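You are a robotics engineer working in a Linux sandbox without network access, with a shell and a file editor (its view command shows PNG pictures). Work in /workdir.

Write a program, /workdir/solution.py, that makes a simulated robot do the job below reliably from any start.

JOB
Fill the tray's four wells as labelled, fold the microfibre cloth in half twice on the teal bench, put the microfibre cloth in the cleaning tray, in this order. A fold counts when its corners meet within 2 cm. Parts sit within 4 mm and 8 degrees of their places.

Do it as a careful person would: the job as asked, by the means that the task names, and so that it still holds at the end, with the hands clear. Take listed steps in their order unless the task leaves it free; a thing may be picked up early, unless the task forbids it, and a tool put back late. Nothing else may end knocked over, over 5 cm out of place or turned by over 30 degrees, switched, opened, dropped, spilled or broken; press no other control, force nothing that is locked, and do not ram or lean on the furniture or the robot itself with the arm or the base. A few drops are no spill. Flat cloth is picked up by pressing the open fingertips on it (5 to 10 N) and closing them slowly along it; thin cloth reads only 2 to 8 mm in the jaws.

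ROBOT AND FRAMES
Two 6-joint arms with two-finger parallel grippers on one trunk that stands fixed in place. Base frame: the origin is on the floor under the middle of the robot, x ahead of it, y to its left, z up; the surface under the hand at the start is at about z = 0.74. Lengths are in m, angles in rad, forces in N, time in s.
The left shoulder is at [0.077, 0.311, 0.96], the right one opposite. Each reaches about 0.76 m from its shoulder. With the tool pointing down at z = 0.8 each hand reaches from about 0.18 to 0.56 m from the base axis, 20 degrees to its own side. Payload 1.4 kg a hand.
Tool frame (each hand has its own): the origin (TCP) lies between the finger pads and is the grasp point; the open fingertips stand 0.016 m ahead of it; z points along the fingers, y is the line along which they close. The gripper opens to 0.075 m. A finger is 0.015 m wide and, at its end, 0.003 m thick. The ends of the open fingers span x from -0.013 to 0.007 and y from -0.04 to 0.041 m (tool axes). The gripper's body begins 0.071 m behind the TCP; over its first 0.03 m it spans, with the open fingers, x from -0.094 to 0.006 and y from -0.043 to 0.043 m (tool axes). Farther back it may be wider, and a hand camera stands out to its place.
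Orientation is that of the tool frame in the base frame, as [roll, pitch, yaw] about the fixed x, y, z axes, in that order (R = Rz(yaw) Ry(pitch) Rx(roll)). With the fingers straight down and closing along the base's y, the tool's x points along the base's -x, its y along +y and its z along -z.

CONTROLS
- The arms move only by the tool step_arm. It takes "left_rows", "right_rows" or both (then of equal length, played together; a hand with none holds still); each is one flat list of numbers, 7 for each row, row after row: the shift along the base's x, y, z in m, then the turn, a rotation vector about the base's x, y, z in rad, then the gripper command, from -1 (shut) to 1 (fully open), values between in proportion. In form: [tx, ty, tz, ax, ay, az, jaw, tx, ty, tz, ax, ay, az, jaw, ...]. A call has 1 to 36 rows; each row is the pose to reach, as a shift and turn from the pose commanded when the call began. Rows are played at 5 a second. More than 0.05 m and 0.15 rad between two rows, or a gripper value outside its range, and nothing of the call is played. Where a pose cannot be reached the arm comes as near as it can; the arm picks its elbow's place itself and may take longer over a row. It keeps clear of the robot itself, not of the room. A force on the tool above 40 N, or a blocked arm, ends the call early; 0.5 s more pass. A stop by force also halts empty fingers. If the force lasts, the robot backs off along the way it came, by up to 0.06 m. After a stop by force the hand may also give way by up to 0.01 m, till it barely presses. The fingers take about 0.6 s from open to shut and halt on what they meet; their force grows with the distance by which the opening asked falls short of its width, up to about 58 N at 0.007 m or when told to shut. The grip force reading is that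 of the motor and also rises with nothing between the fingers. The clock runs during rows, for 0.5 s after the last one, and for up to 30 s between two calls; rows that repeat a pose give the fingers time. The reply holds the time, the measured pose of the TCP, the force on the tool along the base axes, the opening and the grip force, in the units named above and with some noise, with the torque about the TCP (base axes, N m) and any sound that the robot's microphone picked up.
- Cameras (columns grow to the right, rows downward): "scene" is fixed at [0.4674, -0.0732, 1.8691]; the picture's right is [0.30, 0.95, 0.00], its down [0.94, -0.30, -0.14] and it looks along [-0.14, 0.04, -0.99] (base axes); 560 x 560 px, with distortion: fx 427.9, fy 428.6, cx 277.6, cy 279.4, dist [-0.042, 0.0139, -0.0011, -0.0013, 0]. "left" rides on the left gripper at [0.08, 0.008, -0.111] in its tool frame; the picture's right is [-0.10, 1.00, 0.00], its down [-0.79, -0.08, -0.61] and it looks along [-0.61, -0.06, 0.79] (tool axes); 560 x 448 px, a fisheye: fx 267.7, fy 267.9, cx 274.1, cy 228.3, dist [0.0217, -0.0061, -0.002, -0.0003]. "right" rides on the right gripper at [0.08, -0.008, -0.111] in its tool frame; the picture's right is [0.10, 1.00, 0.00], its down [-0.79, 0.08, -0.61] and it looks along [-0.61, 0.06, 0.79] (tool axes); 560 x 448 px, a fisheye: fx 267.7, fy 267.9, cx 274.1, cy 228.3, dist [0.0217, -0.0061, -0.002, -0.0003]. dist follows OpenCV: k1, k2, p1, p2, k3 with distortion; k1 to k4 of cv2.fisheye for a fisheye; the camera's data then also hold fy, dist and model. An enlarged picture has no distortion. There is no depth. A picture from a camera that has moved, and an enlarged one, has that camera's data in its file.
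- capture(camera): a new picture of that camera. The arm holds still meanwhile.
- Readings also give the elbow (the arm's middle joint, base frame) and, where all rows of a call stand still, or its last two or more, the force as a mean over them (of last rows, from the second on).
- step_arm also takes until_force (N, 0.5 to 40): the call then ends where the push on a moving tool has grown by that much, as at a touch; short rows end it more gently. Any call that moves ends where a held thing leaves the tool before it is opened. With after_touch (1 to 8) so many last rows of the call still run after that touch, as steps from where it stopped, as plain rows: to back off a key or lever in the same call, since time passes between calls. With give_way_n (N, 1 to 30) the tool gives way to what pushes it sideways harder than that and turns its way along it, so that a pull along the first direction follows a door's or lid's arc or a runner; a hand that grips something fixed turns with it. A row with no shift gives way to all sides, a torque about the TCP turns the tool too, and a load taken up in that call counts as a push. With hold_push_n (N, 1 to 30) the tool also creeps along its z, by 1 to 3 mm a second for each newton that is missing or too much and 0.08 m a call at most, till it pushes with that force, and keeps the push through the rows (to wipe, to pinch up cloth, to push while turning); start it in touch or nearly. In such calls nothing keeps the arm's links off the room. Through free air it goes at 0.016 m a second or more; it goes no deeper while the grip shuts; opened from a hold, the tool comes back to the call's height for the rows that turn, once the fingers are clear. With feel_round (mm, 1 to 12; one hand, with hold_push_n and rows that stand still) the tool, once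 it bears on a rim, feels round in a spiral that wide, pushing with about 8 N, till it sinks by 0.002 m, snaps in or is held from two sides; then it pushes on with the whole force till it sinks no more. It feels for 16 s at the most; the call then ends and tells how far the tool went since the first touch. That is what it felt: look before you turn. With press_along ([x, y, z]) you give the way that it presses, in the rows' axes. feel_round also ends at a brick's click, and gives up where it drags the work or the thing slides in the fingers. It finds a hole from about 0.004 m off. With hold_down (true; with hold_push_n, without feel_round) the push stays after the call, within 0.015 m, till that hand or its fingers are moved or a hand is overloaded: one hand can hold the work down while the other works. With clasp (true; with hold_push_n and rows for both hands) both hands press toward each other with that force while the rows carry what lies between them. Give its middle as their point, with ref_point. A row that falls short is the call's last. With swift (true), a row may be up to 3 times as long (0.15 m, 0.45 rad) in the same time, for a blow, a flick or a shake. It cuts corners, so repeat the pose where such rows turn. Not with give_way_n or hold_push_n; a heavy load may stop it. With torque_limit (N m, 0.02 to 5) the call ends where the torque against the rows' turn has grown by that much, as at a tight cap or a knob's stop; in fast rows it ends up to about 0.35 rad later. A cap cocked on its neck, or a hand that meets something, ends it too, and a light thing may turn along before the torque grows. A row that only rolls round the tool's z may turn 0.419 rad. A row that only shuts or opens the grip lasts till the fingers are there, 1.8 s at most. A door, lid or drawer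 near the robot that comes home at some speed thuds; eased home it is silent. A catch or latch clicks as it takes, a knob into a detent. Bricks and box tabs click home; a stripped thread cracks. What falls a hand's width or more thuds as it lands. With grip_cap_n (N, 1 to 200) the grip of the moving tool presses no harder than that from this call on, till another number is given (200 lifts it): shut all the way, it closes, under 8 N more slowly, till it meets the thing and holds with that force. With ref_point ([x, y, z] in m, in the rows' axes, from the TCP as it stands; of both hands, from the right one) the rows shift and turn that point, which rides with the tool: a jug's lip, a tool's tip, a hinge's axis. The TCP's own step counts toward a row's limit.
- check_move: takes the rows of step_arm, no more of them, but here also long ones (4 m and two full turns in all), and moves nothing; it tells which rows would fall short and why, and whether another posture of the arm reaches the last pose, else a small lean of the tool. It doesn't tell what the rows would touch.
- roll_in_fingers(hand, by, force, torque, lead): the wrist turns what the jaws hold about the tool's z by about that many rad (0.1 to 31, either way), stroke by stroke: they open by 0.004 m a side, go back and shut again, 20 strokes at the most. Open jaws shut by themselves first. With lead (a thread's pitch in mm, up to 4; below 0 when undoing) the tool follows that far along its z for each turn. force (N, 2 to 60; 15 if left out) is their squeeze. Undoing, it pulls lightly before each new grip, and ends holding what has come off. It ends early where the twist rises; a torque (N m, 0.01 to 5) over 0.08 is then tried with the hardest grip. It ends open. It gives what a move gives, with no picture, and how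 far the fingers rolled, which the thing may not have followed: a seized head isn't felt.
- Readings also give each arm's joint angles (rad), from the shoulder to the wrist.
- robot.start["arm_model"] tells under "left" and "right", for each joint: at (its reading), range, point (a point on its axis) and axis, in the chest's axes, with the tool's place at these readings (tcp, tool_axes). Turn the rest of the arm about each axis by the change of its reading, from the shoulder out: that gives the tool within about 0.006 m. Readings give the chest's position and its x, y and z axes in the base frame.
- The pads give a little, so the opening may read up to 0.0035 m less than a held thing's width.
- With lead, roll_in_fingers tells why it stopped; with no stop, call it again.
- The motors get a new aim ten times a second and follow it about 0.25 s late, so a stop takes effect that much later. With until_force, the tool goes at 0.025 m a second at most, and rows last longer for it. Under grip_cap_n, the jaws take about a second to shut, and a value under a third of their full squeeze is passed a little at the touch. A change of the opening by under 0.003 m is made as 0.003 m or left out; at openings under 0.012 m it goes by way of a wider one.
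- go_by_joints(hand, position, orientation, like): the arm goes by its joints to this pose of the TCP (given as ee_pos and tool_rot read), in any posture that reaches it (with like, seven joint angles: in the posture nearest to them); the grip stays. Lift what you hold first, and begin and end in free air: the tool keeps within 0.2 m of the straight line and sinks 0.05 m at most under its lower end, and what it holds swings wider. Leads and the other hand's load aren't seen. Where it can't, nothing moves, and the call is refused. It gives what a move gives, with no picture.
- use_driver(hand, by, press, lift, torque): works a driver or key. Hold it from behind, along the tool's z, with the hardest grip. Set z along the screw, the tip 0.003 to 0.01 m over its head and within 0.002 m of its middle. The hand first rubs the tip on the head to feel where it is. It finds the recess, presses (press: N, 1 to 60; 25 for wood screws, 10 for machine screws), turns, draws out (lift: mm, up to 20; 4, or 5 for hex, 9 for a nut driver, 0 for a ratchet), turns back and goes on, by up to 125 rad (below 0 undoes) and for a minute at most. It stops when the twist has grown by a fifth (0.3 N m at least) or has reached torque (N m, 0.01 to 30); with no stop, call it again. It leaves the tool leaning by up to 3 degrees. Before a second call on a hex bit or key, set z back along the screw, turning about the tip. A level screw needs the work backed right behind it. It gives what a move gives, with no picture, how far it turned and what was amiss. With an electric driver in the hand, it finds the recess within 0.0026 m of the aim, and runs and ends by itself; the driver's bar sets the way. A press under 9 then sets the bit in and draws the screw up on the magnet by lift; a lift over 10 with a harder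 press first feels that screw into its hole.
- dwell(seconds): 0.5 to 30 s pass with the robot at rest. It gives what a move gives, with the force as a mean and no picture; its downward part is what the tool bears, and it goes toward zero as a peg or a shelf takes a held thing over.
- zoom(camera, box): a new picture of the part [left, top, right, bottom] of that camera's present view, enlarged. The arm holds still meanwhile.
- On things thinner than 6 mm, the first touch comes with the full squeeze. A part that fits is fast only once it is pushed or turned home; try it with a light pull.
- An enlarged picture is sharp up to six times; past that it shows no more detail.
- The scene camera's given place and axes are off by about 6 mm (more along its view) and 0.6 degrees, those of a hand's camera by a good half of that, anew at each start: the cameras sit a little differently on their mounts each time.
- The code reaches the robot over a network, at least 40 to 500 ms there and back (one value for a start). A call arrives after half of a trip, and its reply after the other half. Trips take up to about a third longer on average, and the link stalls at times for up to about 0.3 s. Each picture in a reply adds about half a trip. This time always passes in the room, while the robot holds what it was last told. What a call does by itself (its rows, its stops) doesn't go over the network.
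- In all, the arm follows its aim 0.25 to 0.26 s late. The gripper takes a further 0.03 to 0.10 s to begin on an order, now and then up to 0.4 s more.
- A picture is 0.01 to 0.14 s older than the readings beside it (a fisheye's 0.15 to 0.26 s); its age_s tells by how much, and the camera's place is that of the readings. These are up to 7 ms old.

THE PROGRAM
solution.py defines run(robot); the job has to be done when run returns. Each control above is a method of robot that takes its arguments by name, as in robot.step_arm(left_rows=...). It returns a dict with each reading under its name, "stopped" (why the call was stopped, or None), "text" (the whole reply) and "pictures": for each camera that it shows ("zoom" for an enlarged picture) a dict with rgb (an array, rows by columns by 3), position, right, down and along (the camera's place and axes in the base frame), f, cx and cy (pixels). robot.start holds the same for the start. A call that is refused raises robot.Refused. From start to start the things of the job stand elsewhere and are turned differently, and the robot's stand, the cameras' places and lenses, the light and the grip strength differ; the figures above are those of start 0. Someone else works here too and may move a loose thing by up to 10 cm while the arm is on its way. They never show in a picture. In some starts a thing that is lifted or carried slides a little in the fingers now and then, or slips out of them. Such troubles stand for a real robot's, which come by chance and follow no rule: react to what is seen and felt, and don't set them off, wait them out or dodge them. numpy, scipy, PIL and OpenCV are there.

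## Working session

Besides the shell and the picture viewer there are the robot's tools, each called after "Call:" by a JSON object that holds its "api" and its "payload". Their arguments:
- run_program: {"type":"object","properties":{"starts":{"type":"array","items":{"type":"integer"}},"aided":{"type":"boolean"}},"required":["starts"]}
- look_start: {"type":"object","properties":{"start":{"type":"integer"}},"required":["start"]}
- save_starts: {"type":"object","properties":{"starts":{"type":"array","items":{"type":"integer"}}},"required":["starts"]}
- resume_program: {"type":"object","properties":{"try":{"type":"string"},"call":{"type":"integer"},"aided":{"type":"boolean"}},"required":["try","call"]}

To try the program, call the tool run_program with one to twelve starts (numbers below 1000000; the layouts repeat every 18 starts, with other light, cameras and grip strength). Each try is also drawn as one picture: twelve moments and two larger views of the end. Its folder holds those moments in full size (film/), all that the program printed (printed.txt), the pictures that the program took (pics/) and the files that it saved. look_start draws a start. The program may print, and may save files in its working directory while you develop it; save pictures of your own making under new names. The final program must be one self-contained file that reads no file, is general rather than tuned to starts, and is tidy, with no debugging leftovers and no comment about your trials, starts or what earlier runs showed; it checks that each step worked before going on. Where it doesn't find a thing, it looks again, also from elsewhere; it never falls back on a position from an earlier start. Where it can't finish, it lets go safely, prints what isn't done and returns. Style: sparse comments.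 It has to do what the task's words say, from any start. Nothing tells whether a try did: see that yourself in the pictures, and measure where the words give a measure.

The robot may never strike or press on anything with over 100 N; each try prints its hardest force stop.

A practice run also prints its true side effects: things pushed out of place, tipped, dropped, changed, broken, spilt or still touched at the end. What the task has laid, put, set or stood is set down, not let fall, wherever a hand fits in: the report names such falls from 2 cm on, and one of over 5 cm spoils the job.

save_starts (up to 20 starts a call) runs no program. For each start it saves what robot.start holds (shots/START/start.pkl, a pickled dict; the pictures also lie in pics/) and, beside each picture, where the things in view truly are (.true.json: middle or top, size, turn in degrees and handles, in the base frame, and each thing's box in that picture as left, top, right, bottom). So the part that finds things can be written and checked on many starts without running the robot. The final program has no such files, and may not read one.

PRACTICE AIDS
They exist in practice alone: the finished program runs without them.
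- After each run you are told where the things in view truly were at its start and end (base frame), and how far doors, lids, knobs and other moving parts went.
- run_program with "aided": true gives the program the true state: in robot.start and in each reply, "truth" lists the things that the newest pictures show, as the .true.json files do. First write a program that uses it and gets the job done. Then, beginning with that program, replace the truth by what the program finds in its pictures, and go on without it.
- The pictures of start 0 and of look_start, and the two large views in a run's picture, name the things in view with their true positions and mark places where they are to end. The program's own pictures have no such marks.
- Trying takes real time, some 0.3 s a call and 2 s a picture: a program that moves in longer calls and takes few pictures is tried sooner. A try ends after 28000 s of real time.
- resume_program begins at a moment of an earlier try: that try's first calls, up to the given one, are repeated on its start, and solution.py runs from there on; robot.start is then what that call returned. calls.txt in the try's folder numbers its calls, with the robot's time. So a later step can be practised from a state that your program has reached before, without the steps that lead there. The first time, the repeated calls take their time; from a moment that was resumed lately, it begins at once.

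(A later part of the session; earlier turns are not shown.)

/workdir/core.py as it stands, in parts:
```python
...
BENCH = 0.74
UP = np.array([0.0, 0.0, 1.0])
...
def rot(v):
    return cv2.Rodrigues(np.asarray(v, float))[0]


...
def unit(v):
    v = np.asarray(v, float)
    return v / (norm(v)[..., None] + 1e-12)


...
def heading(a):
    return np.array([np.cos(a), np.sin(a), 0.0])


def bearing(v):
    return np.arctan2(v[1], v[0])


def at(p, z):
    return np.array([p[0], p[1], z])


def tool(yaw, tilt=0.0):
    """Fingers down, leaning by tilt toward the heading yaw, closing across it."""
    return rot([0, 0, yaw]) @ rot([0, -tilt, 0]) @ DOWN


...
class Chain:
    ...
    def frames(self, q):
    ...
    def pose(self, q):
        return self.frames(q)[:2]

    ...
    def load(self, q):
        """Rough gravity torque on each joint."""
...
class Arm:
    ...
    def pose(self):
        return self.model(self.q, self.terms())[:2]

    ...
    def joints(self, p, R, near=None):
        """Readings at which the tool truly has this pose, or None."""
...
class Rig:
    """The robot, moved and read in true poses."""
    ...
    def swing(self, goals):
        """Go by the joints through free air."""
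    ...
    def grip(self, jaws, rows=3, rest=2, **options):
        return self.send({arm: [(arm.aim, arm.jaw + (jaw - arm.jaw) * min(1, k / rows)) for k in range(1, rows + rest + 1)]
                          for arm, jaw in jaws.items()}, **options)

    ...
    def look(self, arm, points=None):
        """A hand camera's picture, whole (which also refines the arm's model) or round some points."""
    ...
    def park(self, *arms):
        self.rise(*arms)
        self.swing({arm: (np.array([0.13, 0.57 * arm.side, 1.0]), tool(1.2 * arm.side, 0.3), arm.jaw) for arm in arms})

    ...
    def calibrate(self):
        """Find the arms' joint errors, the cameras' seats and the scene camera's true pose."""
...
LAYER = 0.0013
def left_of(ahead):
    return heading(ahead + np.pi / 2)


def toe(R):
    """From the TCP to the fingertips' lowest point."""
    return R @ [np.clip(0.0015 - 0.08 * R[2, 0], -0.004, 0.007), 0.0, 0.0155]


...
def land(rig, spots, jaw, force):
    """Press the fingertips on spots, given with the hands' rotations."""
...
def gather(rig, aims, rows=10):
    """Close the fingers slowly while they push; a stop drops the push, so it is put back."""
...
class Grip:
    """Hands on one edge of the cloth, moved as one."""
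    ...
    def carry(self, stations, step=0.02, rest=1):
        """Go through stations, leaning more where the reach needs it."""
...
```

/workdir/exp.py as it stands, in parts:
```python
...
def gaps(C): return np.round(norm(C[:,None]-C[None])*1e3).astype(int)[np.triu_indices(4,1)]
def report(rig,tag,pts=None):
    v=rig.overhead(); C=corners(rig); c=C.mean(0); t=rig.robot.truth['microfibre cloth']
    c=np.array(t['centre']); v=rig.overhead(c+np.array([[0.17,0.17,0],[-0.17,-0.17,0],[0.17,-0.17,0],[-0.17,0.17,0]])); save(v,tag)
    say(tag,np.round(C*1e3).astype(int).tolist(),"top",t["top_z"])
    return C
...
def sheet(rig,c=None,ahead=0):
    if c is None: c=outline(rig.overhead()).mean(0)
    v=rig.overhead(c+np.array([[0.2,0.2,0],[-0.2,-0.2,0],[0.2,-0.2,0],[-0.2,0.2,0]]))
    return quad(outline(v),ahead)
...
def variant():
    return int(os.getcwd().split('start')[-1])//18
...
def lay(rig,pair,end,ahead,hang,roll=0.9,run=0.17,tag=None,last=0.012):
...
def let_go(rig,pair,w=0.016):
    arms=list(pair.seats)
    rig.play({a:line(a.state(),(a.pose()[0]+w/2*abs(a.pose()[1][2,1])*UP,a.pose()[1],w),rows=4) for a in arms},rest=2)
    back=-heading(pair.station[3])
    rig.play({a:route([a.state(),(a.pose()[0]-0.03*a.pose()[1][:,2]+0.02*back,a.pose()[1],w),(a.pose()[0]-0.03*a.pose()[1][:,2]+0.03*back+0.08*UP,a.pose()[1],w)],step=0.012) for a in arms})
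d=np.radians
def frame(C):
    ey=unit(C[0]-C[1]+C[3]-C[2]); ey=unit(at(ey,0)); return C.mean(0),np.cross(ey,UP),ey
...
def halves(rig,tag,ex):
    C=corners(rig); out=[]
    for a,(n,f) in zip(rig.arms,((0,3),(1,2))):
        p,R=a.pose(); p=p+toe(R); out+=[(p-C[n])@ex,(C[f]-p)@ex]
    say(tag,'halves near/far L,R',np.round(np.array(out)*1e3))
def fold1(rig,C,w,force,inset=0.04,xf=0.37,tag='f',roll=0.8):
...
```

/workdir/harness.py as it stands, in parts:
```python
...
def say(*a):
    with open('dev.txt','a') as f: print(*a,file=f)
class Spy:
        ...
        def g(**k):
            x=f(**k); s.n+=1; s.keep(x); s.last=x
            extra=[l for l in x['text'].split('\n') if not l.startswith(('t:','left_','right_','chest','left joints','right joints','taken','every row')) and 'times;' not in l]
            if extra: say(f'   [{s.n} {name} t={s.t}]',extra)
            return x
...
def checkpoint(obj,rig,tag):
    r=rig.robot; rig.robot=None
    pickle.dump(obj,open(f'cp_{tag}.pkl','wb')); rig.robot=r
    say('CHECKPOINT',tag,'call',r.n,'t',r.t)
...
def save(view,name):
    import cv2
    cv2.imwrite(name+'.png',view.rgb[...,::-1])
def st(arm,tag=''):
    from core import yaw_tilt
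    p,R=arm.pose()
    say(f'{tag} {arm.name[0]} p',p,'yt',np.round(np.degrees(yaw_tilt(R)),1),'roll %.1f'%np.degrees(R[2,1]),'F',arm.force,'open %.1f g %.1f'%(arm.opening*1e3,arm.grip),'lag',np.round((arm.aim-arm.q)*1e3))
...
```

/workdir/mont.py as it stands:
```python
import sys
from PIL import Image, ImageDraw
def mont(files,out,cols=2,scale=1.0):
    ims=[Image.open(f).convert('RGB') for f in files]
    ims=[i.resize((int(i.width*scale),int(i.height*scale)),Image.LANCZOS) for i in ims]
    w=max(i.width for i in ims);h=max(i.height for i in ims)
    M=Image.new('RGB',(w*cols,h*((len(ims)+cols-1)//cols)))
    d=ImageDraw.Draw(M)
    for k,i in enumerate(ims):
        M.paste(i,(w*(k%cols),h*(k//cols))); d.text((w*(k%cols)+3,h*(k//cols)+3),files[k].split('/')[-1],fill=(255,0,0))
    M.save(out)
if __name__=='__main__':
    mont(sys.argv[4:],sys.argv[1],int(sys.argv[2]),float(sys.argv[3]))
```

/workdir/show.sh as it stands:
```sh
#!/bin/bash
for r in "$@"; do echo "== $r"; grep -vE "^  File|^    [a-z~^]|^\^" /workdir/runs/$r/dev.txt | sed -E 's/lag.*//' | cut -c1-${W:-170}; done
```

View /workdir/tmp/m.png

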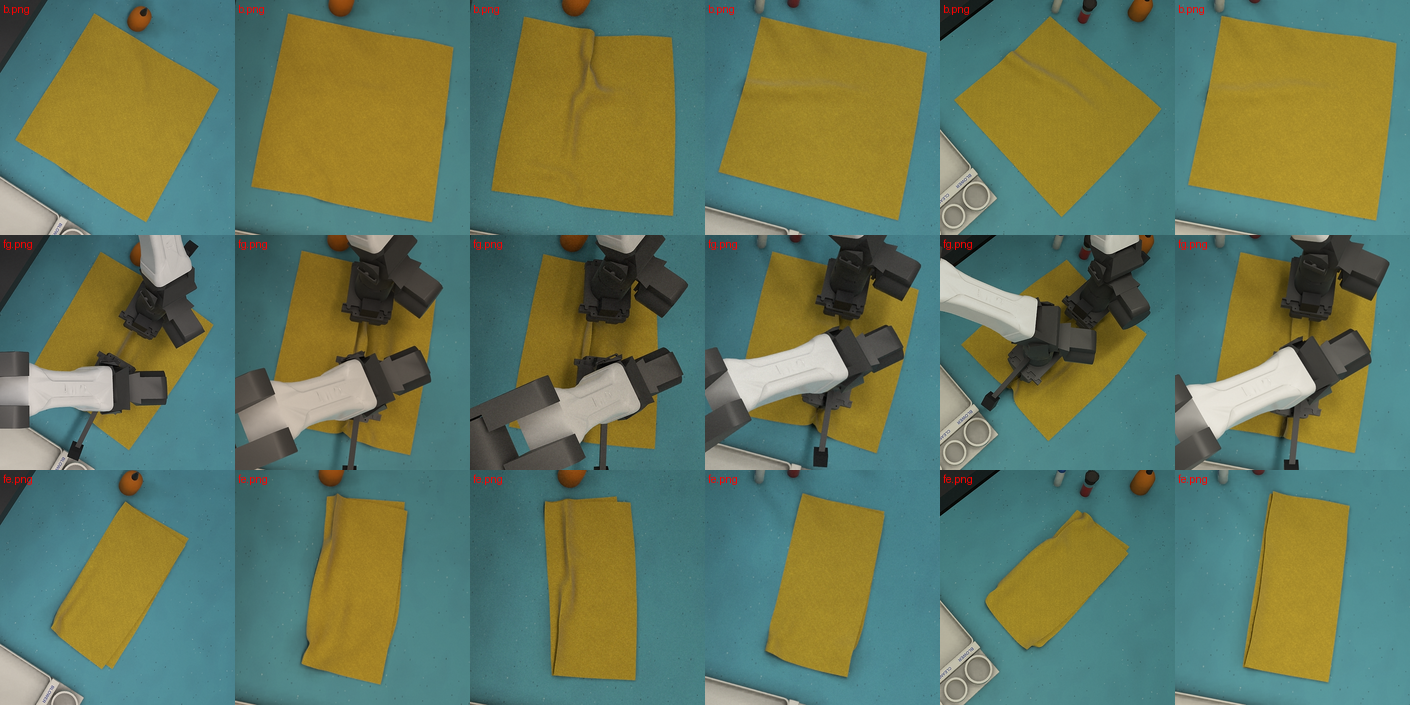

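```bash
cd /workdir; python - <<'EOF'
from PIL import Image
boxes={2:(130,290,410,570),20:(170,290,450,570),4:(200,290,480,570),22:(20,220,300,500),40:(160,280,440,560),38:(160,280,440,560)}
M=Image.new('RGB',(1260,840))
for k,(s,b) in enumerate(boxes.items()):
    M.paste(Image.open(f'runs/026_start{s}/fg.png').crop(b).resize((420,420),Image.LANCZOS),(420*(k%3),420*(k//3)))
M.save('tmp/m.png')
EOF
for s in 2 20 4 22 40; do grep -E "^(fp|fg|press )" runs/026_start$s/dev.txt | cut -c1-190; done
```

```text
press l p [0.409 0.137 0.758] yt [-89.3   7.6] roll 0.2 F [ 0.5  0.4 12.7] open 44.5 g 0.0 lag [  6.  67.  28. -32.   2.  12.]
press r p [ 0.4122 -0.0914  0.7581] yt [90.8  8.1] roll 0.3 F [-1.1  1.1 14. ] open 44.8 g 0.0 lag [ -9.  60.  39. -37. -28. -15.]
fp [[255, 183, 741], [256, -136, 741], [568, -134, 741], [563, 180, 741]] top 0.747
fg [[266, 180, 741], [276, -139, 741], [528, -145, 741], [550, 170, 741]] top 0.757
press l p [0.4064 0.134  0.7581] yt [-89.3   8. ] roll -0.0 F [ 0.7 -0.9 12.3] open 60.3 g 0.0 lag [ -6.  55.  38. -33. -29.  14.]
press r p [ 0.4076 -0.091   0.7583] yt [90.1  8. ] roll 0.4 F [-4.9 -3.6  9.7] open 59.9 g 0.1 lag [ -0.  61.  -0. -41.  11.   5.]
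fp [[253, 181, 741], [251, -137, 741], [565, -136, 741], [559, 177, 741]] top 0.746
fg [[280, 182, 741], [278, -132, 741], [531, -141, 741], [533, 175, 741]] top 0.761
press l p [0.4263 0.2215 0.7581] yt [-89.6   7.7] roll -0.1 F [ 0.7 -0.4 13.4] open 44.5 g 0.0 lag [  5.  63.  35. -27.   1.  14.]
press r p [ 0.4338 -0.0005  0.7597] yt [90.6  8.6] roll -0.1 F [-4.7 -2.2  8.8] open 45.6 g 0.0 lag [ -4.  69.   7. -18. -24. -10.]
fp [[271, 261, 741], [272, -47, 741], [589, -49, 741], [586, 269, 741]] top 0.754
fg [[287, 265, 741], [298, -53, 741], [552, -56, 741], [568, 260, 741]] top 0.757
press l p [0.4251 0.2211 0.7579] yt [-87.7   8. ] roll -0.3 F [-4.3  1.2  9.6] open 60.4 g 0.0 lag [ -5.  57.  -2. -37. -38. -16.]
press r p [0.4325 0.0012 0.7599] yt [92.2  7.8] roll 0.1 F [ 1.7 -0.3 14.3] open 59.5 g 0.0 lag [  7.  83.  39. -39.   5.  11.]
fp [[267, 255, 741], [277, -47, 741], [596, -42, 741], [582, 275, 741]] top 0.757
fg [[304, 268, 741], [300, -50, 741], [562, -47, 741], [544, 269, 741]] top 0.765
press l p [0.4264 0.2184 0.7582] yt [-89.8   7.8] roll -0.2 F [ 1.   0.5 11. ] open 73.8 g 0.0 lag [  8.  59.  32. -28.   0.  14.]
press r p [ 0.4293 -0.0068  0.7598] yt [90.3  7.9] roll 0.1 F [ 2.2  0.2 12.9] open 74.2 g 0.0 lag [  5.  77.  39. -40.   2. -13.]
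fp [[270, 259, 742], [270, -51, 741], [589, -51, 741], [584, 265, 741]] top 0.752
fg [[303, 264, 741], [306, -53, 741], [552, -53, 741], [550, 263, 741]] top 0.757
```

View /workdir/tmp/m.png

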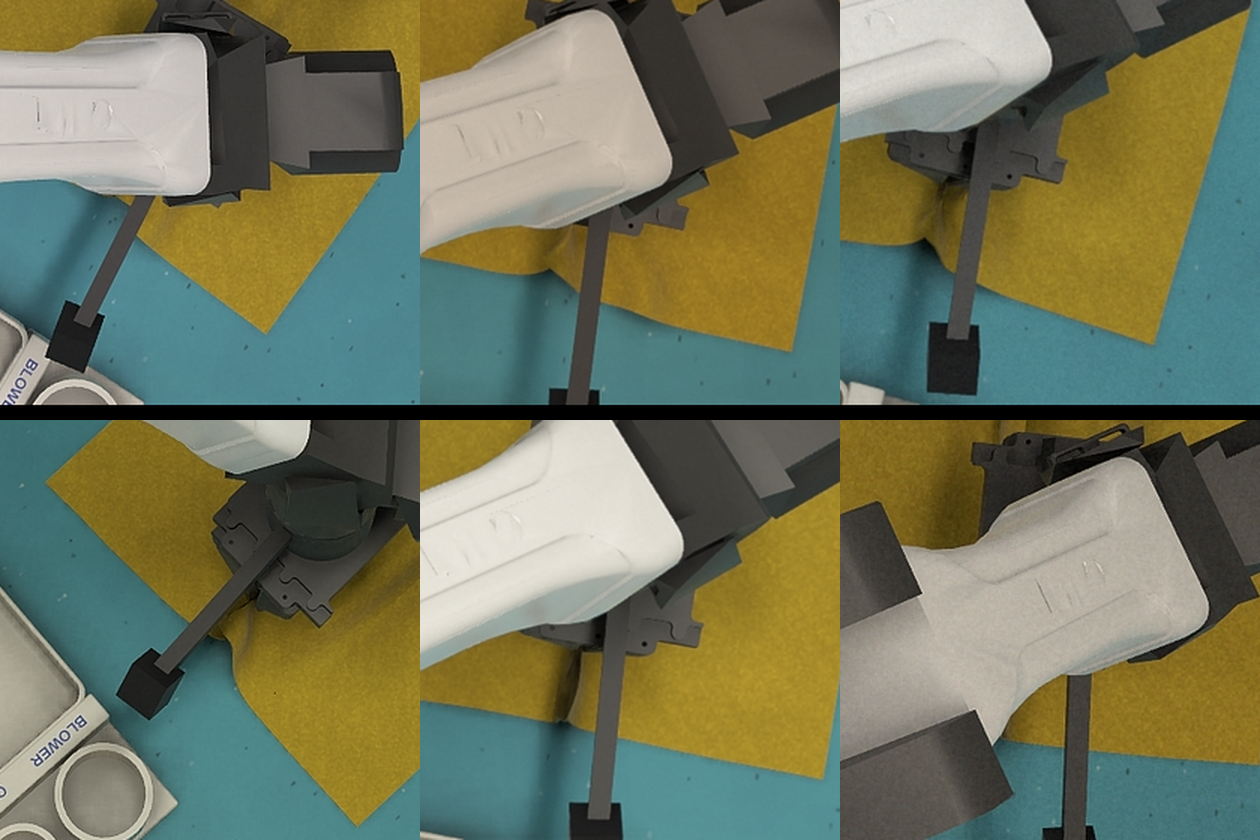

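```bash
cd /workdir; grep -E "^(fl|fe|CHECK)" runs/026_start40/dev.txt; python mont.py tmp/m.png 2 0.9 runs/026_start40/fl.png runs/026_start40/fe.png
```

```text
CHECKPOINT flat call 48 t 64.0
fl [[492, 266, 741], [499, -48, 741], [501, -49, 743], [492, 265, 743]] top 0.766
fe [[492, 266, 741], [500, -48, 741], [501, -49, 743], [492, 265, 743]] top 0.756
CHECKPOINT f1 call 74 t 115.1
```

View /workdir/tmp/m.png

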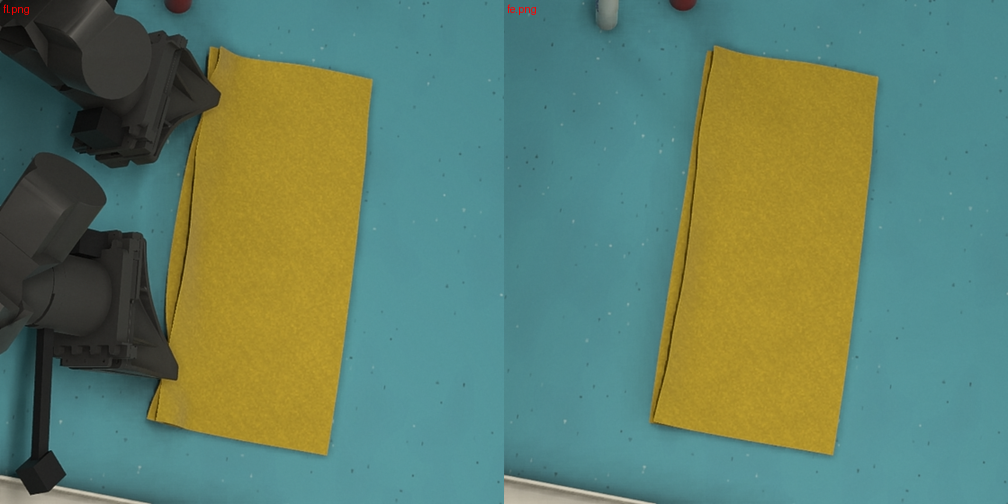

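```bash
cd /workdir; cat >> exp.py <<'EOF'
def fold2(rig,C,w,force,share,yend,tag='s'):
    c,ex,ey=frame(C); L,Rr=rig.arms; yaw=bearing(ex)
    far,near=(C[2]+C[3])/2,(C[0]+C[1])/2
    G={Rr:(at(far+(near-far)*share,BENCH+2*LAYER),tool(yaw,d(25)))}
    rig.swing({a:(at(g[0],0.84),g[1],w) for a,g in G.items()})
    aims=land(rig,G,w,force); st(Rr,'press'); report(rig,tag+'p')
    gather(rig,aims,12); rig.grip({Rr:0},1,2,free=False); st(Rr,'shut'); report(rig,tag+'g'); save(rig.look(Rr),tag+'gh')
    ah=yaw+np.pi/2
    pair=Grip(rig,[Rr],ah); m=pair.station[:3]
    pair.carry([np.r_[m+0.17*UP,ah,0]],0.012); st(Rr,'up'); report(rig,tag+'u'); save(rig.look(Rr),tag+'uh')
    lay(rig,pair,np.array([m[0],yend,0]),ah,0.14,roll=0.8,run=0.16); st(Rr,'laid')
    let_go(rig,pair); save(rig.look(Rr),tag+'r')
    rig.park(Rr); C=report(rig,tag+'e'); say('FOLD2',gaps(C))
EOF
cat > solution.py <<'EOF'
import sys; sys.path.insert(0,'/workdir')
from exp import *
@guarded
def run(robot):
    rig=Rig(Spy(robot)); rig.calibrate(); rig.park(*rig.arms)
    share=[0.5,0.28,0.72][variant()%3]
    C=sheet(rig)
    fold1(rig,C,0.074,8,inset=0.03)
    checkpoint(rig,rig,'f1')
    fold2(rig,sheet(rig),0.074,9,share,0.0)
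    checkpoint(rig,rig,'f2')
EOF
```

```text
(no output)
```

Call:
{"api": "run_program", "payload": {"starts": [58,76,94,62,80,98], "aided": true}}

```text
start 58: the program ran to its end; ended at 171 s after 89 calls; force stops 0; side effects: none; picture: runs/027_start58/film.png
truly, at the start (base frame, m): air blower middle [0.396, 0.413, 0.792], turned -144.0 degrees; screen cleaner middle [0.246, 0.412, 0.794], turned 70.0 degrees; dust brush middle [0.322, 0.306, 0.781], turned 153.0 degrees; swab tube middle [0.263, 0.275, 0.779], turned -58.0 degrees; microfibre cloth middle [0.447, 0.114, 0.742], its own corners [[0.288, 0.27, 0.741], [0.288, -0.043, 0.741], [0.607, -0.039, 0.741], [0.604, 0.266, 0.741]], 98% lying open; teal bench top [0.498, -0.225, 0.74], turned -90.0 degrees; tray top [0.313, -0.215, 0.744], turned -90.0 degrees; cleaning tray middle [0.35, -0.215, 0.754], turned -90.0 degrees
truly, at the end (base frame, m): air blower middle [0.396, 0.413, 0.792], turned -144.0 degrees; screen cleaner middle [0.246, 0.412, 0.794], turned 70.0 degrees; dust brush middle [0.322, 0.306, 0.781], turned 153.0 degrees; swab tube middle [0.263, 0.275, 0.779], turned -58.0 degrees; microfibre cloth middle [0.427, 0.055, 0.75], its own corners [[0.484, 0.148, 0.742], [0.48, 0.142, 0.741], [0.505, 0.118, 0.741], [0.493, 0.129, 0.745]], 25% lying open; teal bench top [0.498, -0.225, 0.74], turned -90.0 degrees; tray top [0.313, -0.215, 0.744], turned -90.0 degrees; bridge bar middle [0.214, -0.615, 0.745], turned -90.0 degrees; thumb nut middle [0.27, -0.615, 0.747], turned 0.0 degrees; white phone middle [0.283, -0.49, 0.745], turned -90.0 degrees; thumb nut middle [0.328, -0.615, 0.747], turned 0.0 degrees; pressure plate middle [0.283, -0.74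, 0.748], turned -90.0 degrees; green pad middle [0.423, -0.45, 0.744], turned 0.0 degrees; red pad middle [0.423, -0.78, 0.744], turned 0.0 degrees

start 76: the program ran to its end; ended at 97 s after 63 calls; force stops 0; side effects: none; picture: runs/027_start76/film.png
truly, at the start (base frame, m): air blower middle [0.396, 0.413, 0.792], turned -144.0 degrees; screen cleaner middle [0.246, 0.412, 0.794], turned 70.0 degrees; dust brush middle [0.322, 0.306, 0.781], turned 153.0 degrees; swab tube middle [0.263, 0.275, 0.779], turned -58.0 degrees; microfibre cloth middle [0.447, 0.114, 0.742], its own corners [[0.288, 0.27, 0.741], [0.288, -0.043, 0.741], [0.607, -0.039, 0.741], [0.604, 0.266, 0.741]], 98% lying open; teal bench top [0.498, -0.225, 0.74], turned -90.0 degrees; tray top [0.313, -0.215, 0.744], turned -90.0 degrees; cleaning tray middle [0.35, -0.215, 0.754], turned -90.0 degrees
truly, at the end (base frame, m): air blower middle [0.396, 0.413, 0.792], turned -144.0 degrees; screen cleaner middle [0.246, 0.412, 0.794], turned 70.0 degrees; dust brush middle [0.322, 0.306, 0.781], turned 153.0 degrees; swab tube middle [0.263, 0.275, 0.779], turned -58.0 degrees; microfibre cloth middle [0.422, 0.116, 0.743], its own corners [[0.494, 0.277, 0.741], [0.497, -0.04, 0.741], [0.483, -0.049, 0.742], [0.496, 0.268, 0.742]], 47% lying open; teal bench top [0.498, -0.225, 0.74], turned -90.0 degrees; tray top [0.313, -0.215, 0.744], turned -90.0 degrees; bridge bar middle [0.214, -0.615, 0.745], turned -90.0 degrees; thumb nut middle [0.27, -0.615, 0.747], turned 0.0 degrees; white phone middle [0.283, -0.49, 0.745], turned -90.0 degrees; thumb nut middle [0.328, -0.615, 0.747], turned 0.0 degrees; pressure plate middle [0.283, -0.74, 0.748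], turned -90.0 degrees; green pad middle [0.423, -0.45, 0.744], turned 0.0 degrees; red pad middle [0.423, -0.78, 0.744], turned 0.0 degrees

start 94: the program ran to its end; ended at 177 s after 87 calls; force stops 0; side effects: none; picture: runs/027_start94/film.png
truly, at the start (base frame, m): air blower middle [0.396, 0.413, 0.792], turned -144.0 degrees; screen cleaner middle [0.246, 0.412, 0.794], turned 70.0 degrees; dust brush middle [0.322, 0.306, 0.781], turned 153.0 degrees; swab tube middle [0.263, 0.275, 0.779], turned -58.0 degrees; microfibre cloth middle [0.447, 0.114, 0.742], its own corners [[0.288, 0.27, 0.741], [0.288, -0.043, 0.741], [0.607, -0.039, 0.741], [0.604, 0.266, 0.741]], 98% lying open; teal bench top [0.498, -0.225, 0.74], turned -90.0 degrees; tray top [0.313, -0.215, 0.744], turned -90.0 degrees; cleaning tray middle [0.35, -0.215, 0.754], turned -90.0 degrees
truly, at the end (base frame, m): air blower middle [0.396, 0.413, 0.792], turned -144.0 degrees; screen cleaner middle [0.246, 0.412, 0.794], turned 70.0 degrees; dust brush middle [0.322, 0.306, 0.781], turned 153.0 degrees; swab tube middle [0.263, 0.275, 0.779], turned -58.0 degrees; microfibre cloth middle [0.42, 0.053, 0.747], its own corners [[0.474, 0.146, 0.742], [0.474, 0.141, 0.741], [0.493, 0.123, 0.741], [0.475, 0.139, 0.745]], 24% lying open; teal bench top [0.498, -0.225, 0.74], turned -90.0 degrees; tray top [0.313, -0.215, 0.744], turned -90.0 degrees; bridge bar middle [0.214, -0.615, 0.745], turned -90.0 degrees; thumb nut middle [0.27, -0.615, 0.747], turned 0.0 degrees; white phone middle [0.283, -0.49, 0.745], turned -90.0 degrees; thumb nut middle [0.328, -0.615, 0.747], turned 0.0 degrees; pressure plate middle [0.283, -0.74, 0.748], turned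 -90.0 degrees; green pad middle [0.423, -0.45, 0.744], turned 0.0 degrees; red pad middle [0.423, -0.78, 0.744], turned 0.0 degrees

start 62: the program ran to its end; ended at 190 s after 89 calls; force stops 0; side effects: none; picture: runs/027_start62/film.png
truly, at the start (base frame, m): air blower middle [0.382, 0.44, 0.792], turned 157.0 degrees; screen cleaner middle [0.41, 0.37, 0.794], turned 46.0 degrees; dust brush middle [0.308, 0.456, 0.781], turned 148.0 degrees; swab tube middle [0.241, 0.297, 0.779], turned -90.0 degrees; microfibre cloth middle [0.428, 0.105, 0.742], its own corners [[0.246, 0.233, 0.741], [0.296, -0.075, 0.741], [0.61, -0.02, 0.741], [0.558, 0.281, 0.741]], 99% lying open; teal bench top [0.498, -0.225, 0.74], turned -90.0 degrees; tray top [0.313, -0.215, 0.744], turned -90.0 degrees; cleaning tray middle [0.35, -0.215, 0.754], turned -90.0 degrees
truly, at the end (base frame, m): air blower middle [0.382, 0.44, 0.792], turned 157.0 degrees; screen cleaner middle [0.41, 0.37, 0.794], turned 46.0 degrees; dust brush middle [0.308, 0.456, 0.781], turned 148.0 degrees; swab tube middle [0.241, 0.297, 0.779], turned -90.0 degrees; microfibre cloth middle [0.421, 0.051, 0.747], its own corners [[0.461, 0.155, 0.741], [0.487, 0.128, 0.743], [0.487, 0.126, 0.741], [0.48, 0.136, 0.743]], 26% lying open; teal bench top [0.498, -0.225, 0.74], turned -90.0 degrees; tray top [0.313, -0.215, 0.744], turned -90.0 degrees; bridge bar middle [0.214, -0.615, 0.745], turned -90.0 degrees; thumb nut middle [0.27, -0.615, 0.747], turned 0.0 degrees; white phone middle [0.283, -0.49, 0.745], turned -90.0 degrees; thumb nut middle [0.328, -0.615, 0.747], turned 0.0 degrees; pressure plate middle [0.283, -0.74, 0.748], turned -90.0 degrees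; green pad middle [0.423, -0.45, 0.744], turned 0.0 degrees; red pad middle [0.423, -0.78, 0.744], turned 0.0 degrees

start 80: the program ran to its end; ended at 106 s after 62 calls; force stops 0; side effects: none; picture: runs/027_start80/film.png
truly, at the start (base frame, m): air blower middle [0.382, 0.44, 0.792], turned 157.0 degrees; screen cleaner middle [0.41, 0.37, 0.794], turned 46.0 degrees; dust brush middle [0.308, 0.456, 0.781], turned 148.0 degrees; swab tube middle [0.241, 0.297, 0.779], turned -90.0 degrees; microfibre cloth middle [0.428, 0.105, 0.742], its own corners [[0.246, 0.233, 0.741], [0.296, -0.075, 0.741], [0.61, -0.02, 0.741], [0.558, 0.281, 0.741]], 99% lying open; teal bench top [0.498, -0.225, 0.74], turned -90.0 degrees; tray top [0.313, -0.215, 0.744], turned -90.0 degrees; cleaning tray middle [0.35, -0.215, 0.754], turned -90.0 degrees
truly, at the end (base frame, m): air blower middle [0.382, 0.44, 0.792], turned 157.0 degrees; screen cleaner middle [0.41, 0.37, 0.794], turned 46.0 degrees; dust brush middle [0.308, 0.456, 0.781], turned 148.0 degrees; swab tube middle [0.241, 0.297, 0.779], turned -90.0 degrees; microfibre cloth middle [0.419, 0.112, 0.742], its own corners [[0.464, 0.283, 0.741], [0.517, -0.029, 0.741], [0.507, -0.04, 0.742], [0.469, 0.274, 0.742]], 47% lying open; teal bench top [0.498, -0.225, 0.74], turned -90.0 degrees; tray top [0.313, -0.215, 0.744], turned -90.0 degrees; bridge bar middle [0.214, -0.615, 0.745], turned -90.0 degrees; thumb nut middle [0.27, -0.615, 0.747], turned 0.0 degrees; white phone middle [0.283, -0.49, 0.745], turned -90.0 degrees; thumb nut middle [0.328, -0.615, 0.747], turned 0.0 degrees; pressure plate middle [0.283, -0.74, 0.748], turned -90.0 degrees; green pad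 middle [0.423, -0.45, 0.744], turned 0.0 degrees; red pad middle [0.423, -0.78, 0.744], turned 0.0 degrees

start 98: the program ran to its end; ended at 155 s after 87 calls; force stops 0; side effects: none; picture: runs/027_start98/film.png
truly, at the start (base frame, m): air blower middle [0.382, 0.44, 0.792], turned 157.0 degrees; screen cleaner middle [0.41, 0.37, 0.794], turned 46.0 degrees; dust brush middle [0.308, 0.456, 0.781], turned 148.0 degrees; swab tube middle [0.241, 0.297, 0.779], turned -90.0 degrees; microfibre cloth middle [0.428, 0.105, 0.742], its own corners [[0.246, 0.233, 0.741], [0.296, -0.075, 0.741], [0.61, -0.02, 0.741], [0.558, 0.281, 0.741]], 99% lying open; teal bench top [0.498, -0.225, 0.74], turned -90.0 degrees; tray top [0.313, -0.215, 0.744], turned -90.0 degrees; cleaning tray middle [0.35, -0.215, 0.754], turned -90.0 degrees
truly, at the end (base frame, m): air blower middle [0.382, 0.44, 0.792], turned 157.0 degrees; screen cleaner middle [0.41, 0.37, 0.794], turned 46.0 degrees; dust brush middle [0.308, 0.456, 0.781], turned 148.0 degrees; swab tube middle [0.241, 0.297, 0.779], turned -90.0 degrees; microfibre cloth middle [0.395, 0.06, 0.748], its own corners [[0.399, 0.173, 0.741], [0.39, 0.125, 0.744], [0.417, 0.143, 0.741], [0.417, 0.162, 0.744]], 25% lying open; teal bench top [0.498, -0.225, 0.74], turned -90.0 degrees; tray top [0.313, -0.215, 0.744], turned -90.0 degrees; bridge bar middle [0.214, -0.615, 0.745], turned -90.0 degrees; thumb nut middle [0.27, -0.615, 0.747], turned 0.0 degrees; white phone middle [0.283, -0.49, 0.745], turned -90.0 degrees; thumb nut middle [0.328, -0.615, 0.747], turned 0.0 degrees; pressure plate middle [0.283, -0.74, 0.748], turned -90.0 degrees; green pad middle [0.423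, -0.45, 0.744], turned 0.0 degrees; red pad middle [0.423, -0.78, 0.744], turned 0.0 degrees
```

```bash
cd /workdir; for s in 58 76 94 62 80 98; do echo == $s; grep -E "^(pressed|gathered|FOLD|sp|sg|su|se|   \[|core)" runs/027_start$s/dev.txt | sed -E 's/lag.*//' | cut -c1-150; done; python mont.py tmp/m.png 4 0.55 $(for t in fe sgh suh se; do for s in 58 94 62 98; do echo runs/027_start$s/$t.png; done; done)
```

```text
== 58
pressed halves near/far L,R [156. 157. 162. 157.]
gathered halves near/far L,R [123. 122. 124. 124.]
FOLD1 near-far L [ 2. -1. -2.] R [-2. -2. -1.]
sp [[493, 271, 741], [498, -45, 741], [500, -44, 742], [492, 272, 742]] top 0.766
sg [[493, 261, 741], [498, -17, 741], [514, 4, 742], [495, 250, 742]] top 0.775
su [[487, 128, 750], [484, 123, 748], [496, 119, 767], [490, 134, 769]] top 0.926
se [[484, 148, 742], [480, 142, 741], [505, 118, 741], [493, 129, 745]] top 0.774
FOLD2 [ 7 37 21 35 19 17]
== 76
pressed halves near/far L,R [157. 157. 157. 159.]
gathered halves near/far L,R [124. 127. 121. 103.]
FOLD1 near-far L [-2.  9. -1.] R [14.  9. -1.]
core.OutOfReach: the right hand cannot reach [0.46 0.12 0.84]
== 94
pressed halves near/far L,R [152. 159. 159. 157.]
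gathered halves near/far L,R [121. 125. 123. 123.]
FOLD1 near-far L [ 0.  2. -2.] R [ 0.  0. -2.]
sp [[494, 276, 741], [498, -42, 741], [498, -42, 743], [494, 274, 743]] top 0.758
sg [[471, 261, 741], [475, -26, 741], [475, -27, 743], [473, 259, 742]] top 0.774
su [[468, 127, 753], [472, 121, 755], [484, 113, 764], [464, 135, 761]] top 0.931
se [[474, 146, 742], [474, 141, 741], [493, 123, 741], [475, 139, 745]] top 0.771
FOLD2 [ 5 30  8 26  5 24]
== 62
pressed halves near/far L,R [156. 158. 156. 160.]
   [43 step_arm t=73.3] ['stopped in row 3 (left hand): the held thing left the tool; the commanded pose is now the measured one']
gathered halves near/far L,R [122. 122. 122. 127.]
FOLD1 near-far L [ 0.  3. -2.] R [-1.  0. -2.]
sp [[467, 281, 741], [521, -32, 741], [522, -32, 743], [467, 278, 743]] top 0.756
sg [[473, 264, 741], [516, 4, 741], [518, 4, 743], [476, 254, 742]] top 0.778
su [[482, 137, 750], [503, 116, 777], [498, 108, 775], [492, 140, 771]] top 0.928
se [[461, 155, 741], [487, 128, 743], [487, 126, 741], [480, 136, 743]] top 0.781
FOLD2 [38 39 27  3 11 12]
== 80
pressed halves near/far L,R [155. 158. 157. 159.]
gathered halves near/far L,R [122. 125. 122. 103.]
FOLD1 near-far L [-5.  9. -1.] R [10. 11. -1.]
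core.OutOfReach: the right hand cannot reach [0.45 0.12 0.84]
== 98
pressed halves near/far L,R [156. 156. 159. 157.]
gathered halves near/far L,R [123. 123. 124. 121.]
FOLD1 near-far L [-1.  2. -2.] R [-2.  1. -2.]
sp [[465, 282, 741], [520, -30, 741], [521, -31, 743], [466, 280, 743]] top 0.756
sg [[441, 269, 741], [492, -21, 741], [492, -21, 743], [443, 267, 743]] top 0.779
su [[416, 141, 741], [421, 106, 741], [434, 118, 752], [434, 139, 752]] top 0.947
se [[399, 173, 741], [390, 125, 744], [417, 143, 741], [417, 162, 744]] top 0.773
FOLD2 [49 35 21 33 46 19]
```

View /workdir/tmp/m.png

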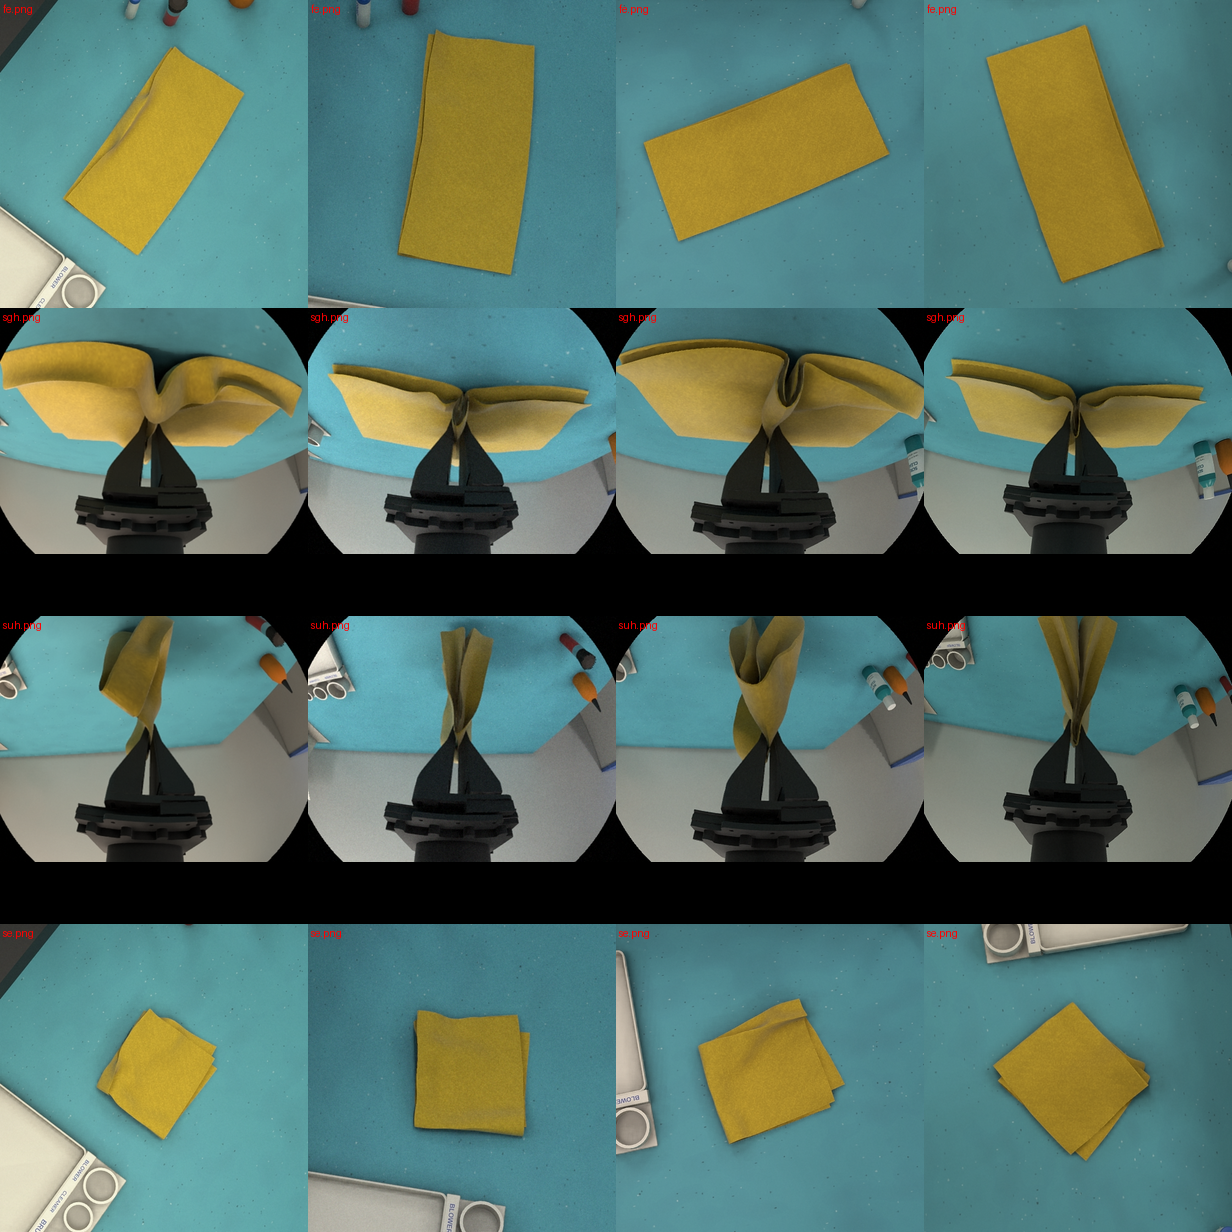

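```bash
cd /workdir; cat > tmp/feas5.py <<'EOF'
import sys,pickle; sys.path.insert(0,'/workdir')
from core import *
S=pickle.load(open('shots/0/start.pkl','rb')); L,R=Arm('left',S),Arm('right',S); d=np.radians
def margin(a,p,Rm):
    q=a.joints(p,Rm)
    if q is None: return -1
    room=np.minimum(q-a.chain.limits[:,0],a.chain.limits[:,1]-q); room[2]=q[2]-0.38
    _,_,pts,_=a.chain.frames(q)
    if min(pts[3][0],pts[4][0])<0.21 and abs(pts[4][1])<0.45: return -2
    return room.min()
def hands(m,th,sep,tl,tr,roll):
    T=rot(th*UP)@rot([0,-roll,0]); out=[]
    for a,t in((L,tl),(R,tr)):
        Rm=tool(-a.side*np.pi/2,t); p=np.array([0,a.side*sep/2,0])-toe(Rm)
        out.append(margin(a,m+T@p,T@Rm))
    return min(out)
def lay_ok(c,th,sep,tl,tr,rend=0.8):
    u=heading(th); e=c-0.058*u; out=[]
    for s,h,rs in((0,0.012,[rend]),(0.08,0.095,[0.4,0.6,0.8]),(0.16,0.16,[0,0.2,0.4,0.6,0.8])):
        out.append(max(hands(at(e+s*u,BENCH+h),th,sep,tl,tr,r) for r in rs))
    return min(out)
if __name__=='__main__':
  for th in (-55,-45,-35,35,45,55):
    print('theta',th)
    for x in (0.40,0.44,0.48):
        row=[]
        for y in (-0.06,-0.02,0.02,0.06,0.10):
            c=np.array([x,y,BENCH])
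            a=max((lay_ok(c,d(th),0.25,d(tl),d(tr)),tl,tr) for tl,tr in((8,8),(-10,25),(25,-10)))
            h2=d(th)+(np.pi/2 if th<0 else -np.pi/2)
            b=max((min(hands(c,h2,0.105,d(tl),d(50-tl),0),hands(c+0.05*UP,h2,0.105,d(tl),d(50-tl),0)),tl) for tl in(5,15,25,35,45))
            row.append('%5.2f(%3d)/%5.2f(%2d)'%(a[0],a[1],b[0],b[1]))
        print(x,' | '.join(row))
EOF
python tmp/feas5.py
```

```text
theta -55
0.4  0.08(  8)/ 0.45(45) | -1.00( 25)/ 0.53(45) | -1.00( 25)/ 0.53(45) | -1.00( 25)/ 0.46(25) | -1.00( 25)/ 0.37(15)
0.44  0.04(  8)/ 0.40(45) | -1.00( 25)/ 0.48(45) | -1.00( 25)/ 0.39(45) | -1.00( 25)/ 0.24(35) | -1.00( 25)/-1.00(45)
0.48  0.15(-10)/ 0.36(45) |  0.08(-10)/ 0.32(45) | -1.00( 25)/-1.00(45) | -1.00( 25)/-1.00(45) | -1.00( 25)/-1.00(45)
theta -45
0.4  0.09( 25)/ 0.28(45) | -1.00( 25)/ 0.35(45) | -1.00( 25)/ 0.42(45) | -1.00( 25)/ 0.39(45) | -1.00( 25)/ 0.14(45)
0.44  0.24(  8)/ 0.23(45) |  0.16(  8)/ 0.30(45) |  0.05(  8)/ 0.36(45) | -1.00( 25)/ 0.11(45) | -1.00( 25)/-1.00(45)
0.48  0.31(-10)/ 0.19(45) |  0.25(-10)/ 0.26(45) |  0.17(-10)/-1.00(45) |  0.09(-10)/-1.00(45) | -1.00( 25)/-1.00(45)
theta -35
0.4  0.33( 25)/ 0.10(45) |  0.21( 25)/ 0.18(45) |  0.07( 25)/ 0.25(45) | -1.00( 25)/ 0.31(45) | -1.00( 25)/-1.00(45)
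0.44  0.44(  8)/ 0.06(45) |  0.36(  8)/ 0.13(45) |  0.26(  8)/ 0.19(45) |  0.15(  8)/-1.00(45) |  0.03(  8)/-1.00(45)
0.48  0.40(  8)/-1.00(45) |  0.42(-10)/ 0.08(45) |  0.35(-10)/-1.00(45) |  0.27(-10)/-1.00(45) |  0.18(-10)/-1.00(45)
theta 35
0.4 -1.00(-10)/ 0.31( 5) |  0.06(-10)/ 0.25( 5) |  0.21(-10)/ 0.18( 5) |  0.33(-10)/ 0.10( 5) |  0.43(-10)/-1.00(45)
0.44  0.15(  8)/-1.00(45) |  0.26(  8)/ 0.19( 5) |  0.36(  8)/ 0.13( 5) |  0.44(  8)/ 0.06( 5) |  0.50(  8)/-1.00(45)
0.48  0.27( 25)/-1.00(45) |  0.35( 25)/-1.00(45) |  0.42( 25)/ 0.08( 5) |  0.40(  8)/-1.00(45) |  0.46(  8)/-1.00(45)
theta 45
0.4 -1.00(-10)/ 0.39( 5) | -1.00(-10)/ 0.42( 5) | -1.00(-10)/ 0.35( 5) |  0.09(-10)/ 0.28( 5) |  0.20(-10)/ 0.19( 5)
0.44 -1.00(  8)/ 0.10( 5) |  0.05(  8)/ 0.35( 5) |  0.15(  8)/ 0.30( 5) |  0.24(  8)/ 0.23( 5) |  0.32(  8)/ 0.15( 5)
0.48  0.09( 25)/-1.00(45) |  0.17( 25)/-1.00(45) |  0.25( 25)/ 0.26( 5) |  0.31( 25)/ 0.19( 5) |  0.35( 25)/ 0.11( 5)
theta 55
0.4 -1.00(  8)/ 0.45(25) | -1.00(  8)/ 0.53( 5) | -1.00(  8)/ 0.53( 5) |  0.08(  8)/ 0.45( 5) |  0.17(  8)/ 0.37( 5)
0.44 -1.00(  8)/ 0.24(15) | -1.00(  8)/ 0.39( 5) | -1.00(  8)/ 0.48( 5) |  0.04(  8)/ 0.40( 5) |  0.12(  8)/ 0.32( 5)
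0.48 -1.00( 25)/-1.00(45) | -1.00( 25)/-1.00(45) |  0.08( 25)/ 0.32( 5) |  0.14( 25)/ 0.36( 5) |  0.16( 25)/ 0.29( 5)
```

```bash
cd /workdir; cat >> exp.py <<'EOF'
def pair_pinch(rig,spots,ahead,tilts,w,force,rows,tag):
    G={a:(p,tool(ahead-a.side*np.pi/2,t)) for a,p,t in zip(rig.arms,spots,tilts)}
    apart={a:(at(g[0],0.84)+0.03*a.side*left_of(ahead),g[1],w) for a,g in G.items()}
    rig.swing(apart)
    aims=land(rig,G,w,force)
    for a in G: st(a,'press'); say('   off',np.round((a.pose()[0]+toe(a.pose()[1])-G[a][0])@rot(ahead*UP)*1e3,1))
    report(rig,tag+'p')
    gather(rig,aims,rows); rig.grip({a:0 for a in G},1,2,free=False)
    for a in G: st(a,'shut'); save(rig.look(a),tag+'g'+a.name[0])
    report(rig,tag+'g')
    return Grip(rig,list(G),ahead)
def turn_lay(rig,pair,centre,th,tag,roll=0.8,hang=0.13):
    m=pair.station; u=heading(th)
    pair.carry([np.r_[m[:3]+0.15*UP,m[3],0]],0.015); report(rig,tag+'u')
    lay(rig,pair,centre-0.058*u,th,hang,roll=roll,run=0.15); report(rig,tag+'l')
    for a in pair.seats: st(a,'laid')
    let_go(rig,pair); rig.park(*pair.seats); return report(rig,tag+'e')
def foldA(rig,C,inset,rows,centre,th):
    c,ex,ey=frame(C)
    pair=pair_pinch(rig,[at((C[0]+C[3])/2-inset*ey,BENCH+LAYER),at((C[1]+C[2])/2+inset*ey,BENCH+LAYER)],bearing(ex),d([8,8]),0.074,8,rows,'f')
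    halves(rig,'gathered',ex)
    C=turn_lay(rig,pair,centre,th,'f'); T=rot(th*UP)
    say('FOLD1 near-far L',np.round((C[0]-C[3])@T*1e3),'R',np.round((C[1]-C[2])@T*1e3))
def foldB(rig,th,centre,th2,insets=(0.018,0.022),tilts=(8,44),w=0.074):
    C=sheet(rig,ahead=th); ey=unit(at(C[3]-C[2],0)); ex=np.cross(ey,UP)
    far=(C[2]+C[3])/2; width=(far-(C[0]+C[1])/2)@ex; say('width',width)
    pair=pair_pinch(rig,[at(far-insets[0]*ex,BENCH+2*LAYER),at(far-(width-insets[1])*ex,BENCH+2*LAYER)],bearing(ex)-np.pi/2,d(tilts),w,9,14,'s')
    C=turn_lay(rig,pair,centre,th2,'s'); say('FOLD2',gaps(C),np.round((C-C[0])@rot(th2*UP)*1e3)[1:].tolist())
EOF
cat > solution.py <<'EOF'
import sys; sys.path.insert(0,'/workdir')
from exp import *
@guarded
def run(robot):
    rig=Rig(Spy(robot)); rig.calibrate(); rig.park(*rig.arms)
    inset,rows=[(0.015,10),(0.015,22),(0.03,22)][variant()%3]
    foldA(rig,sheet(rig),inset,rows,np.array([0.455,0.07,BENCH]),d(46))
    checkpoint(rig,rig,'f1')
    foldB(rig,d(46),np.array([0.43,0.06,BENCH]),0.0)
    checkpoint(rig,rig,'f2')
EOF
```

```text
(no output)
```

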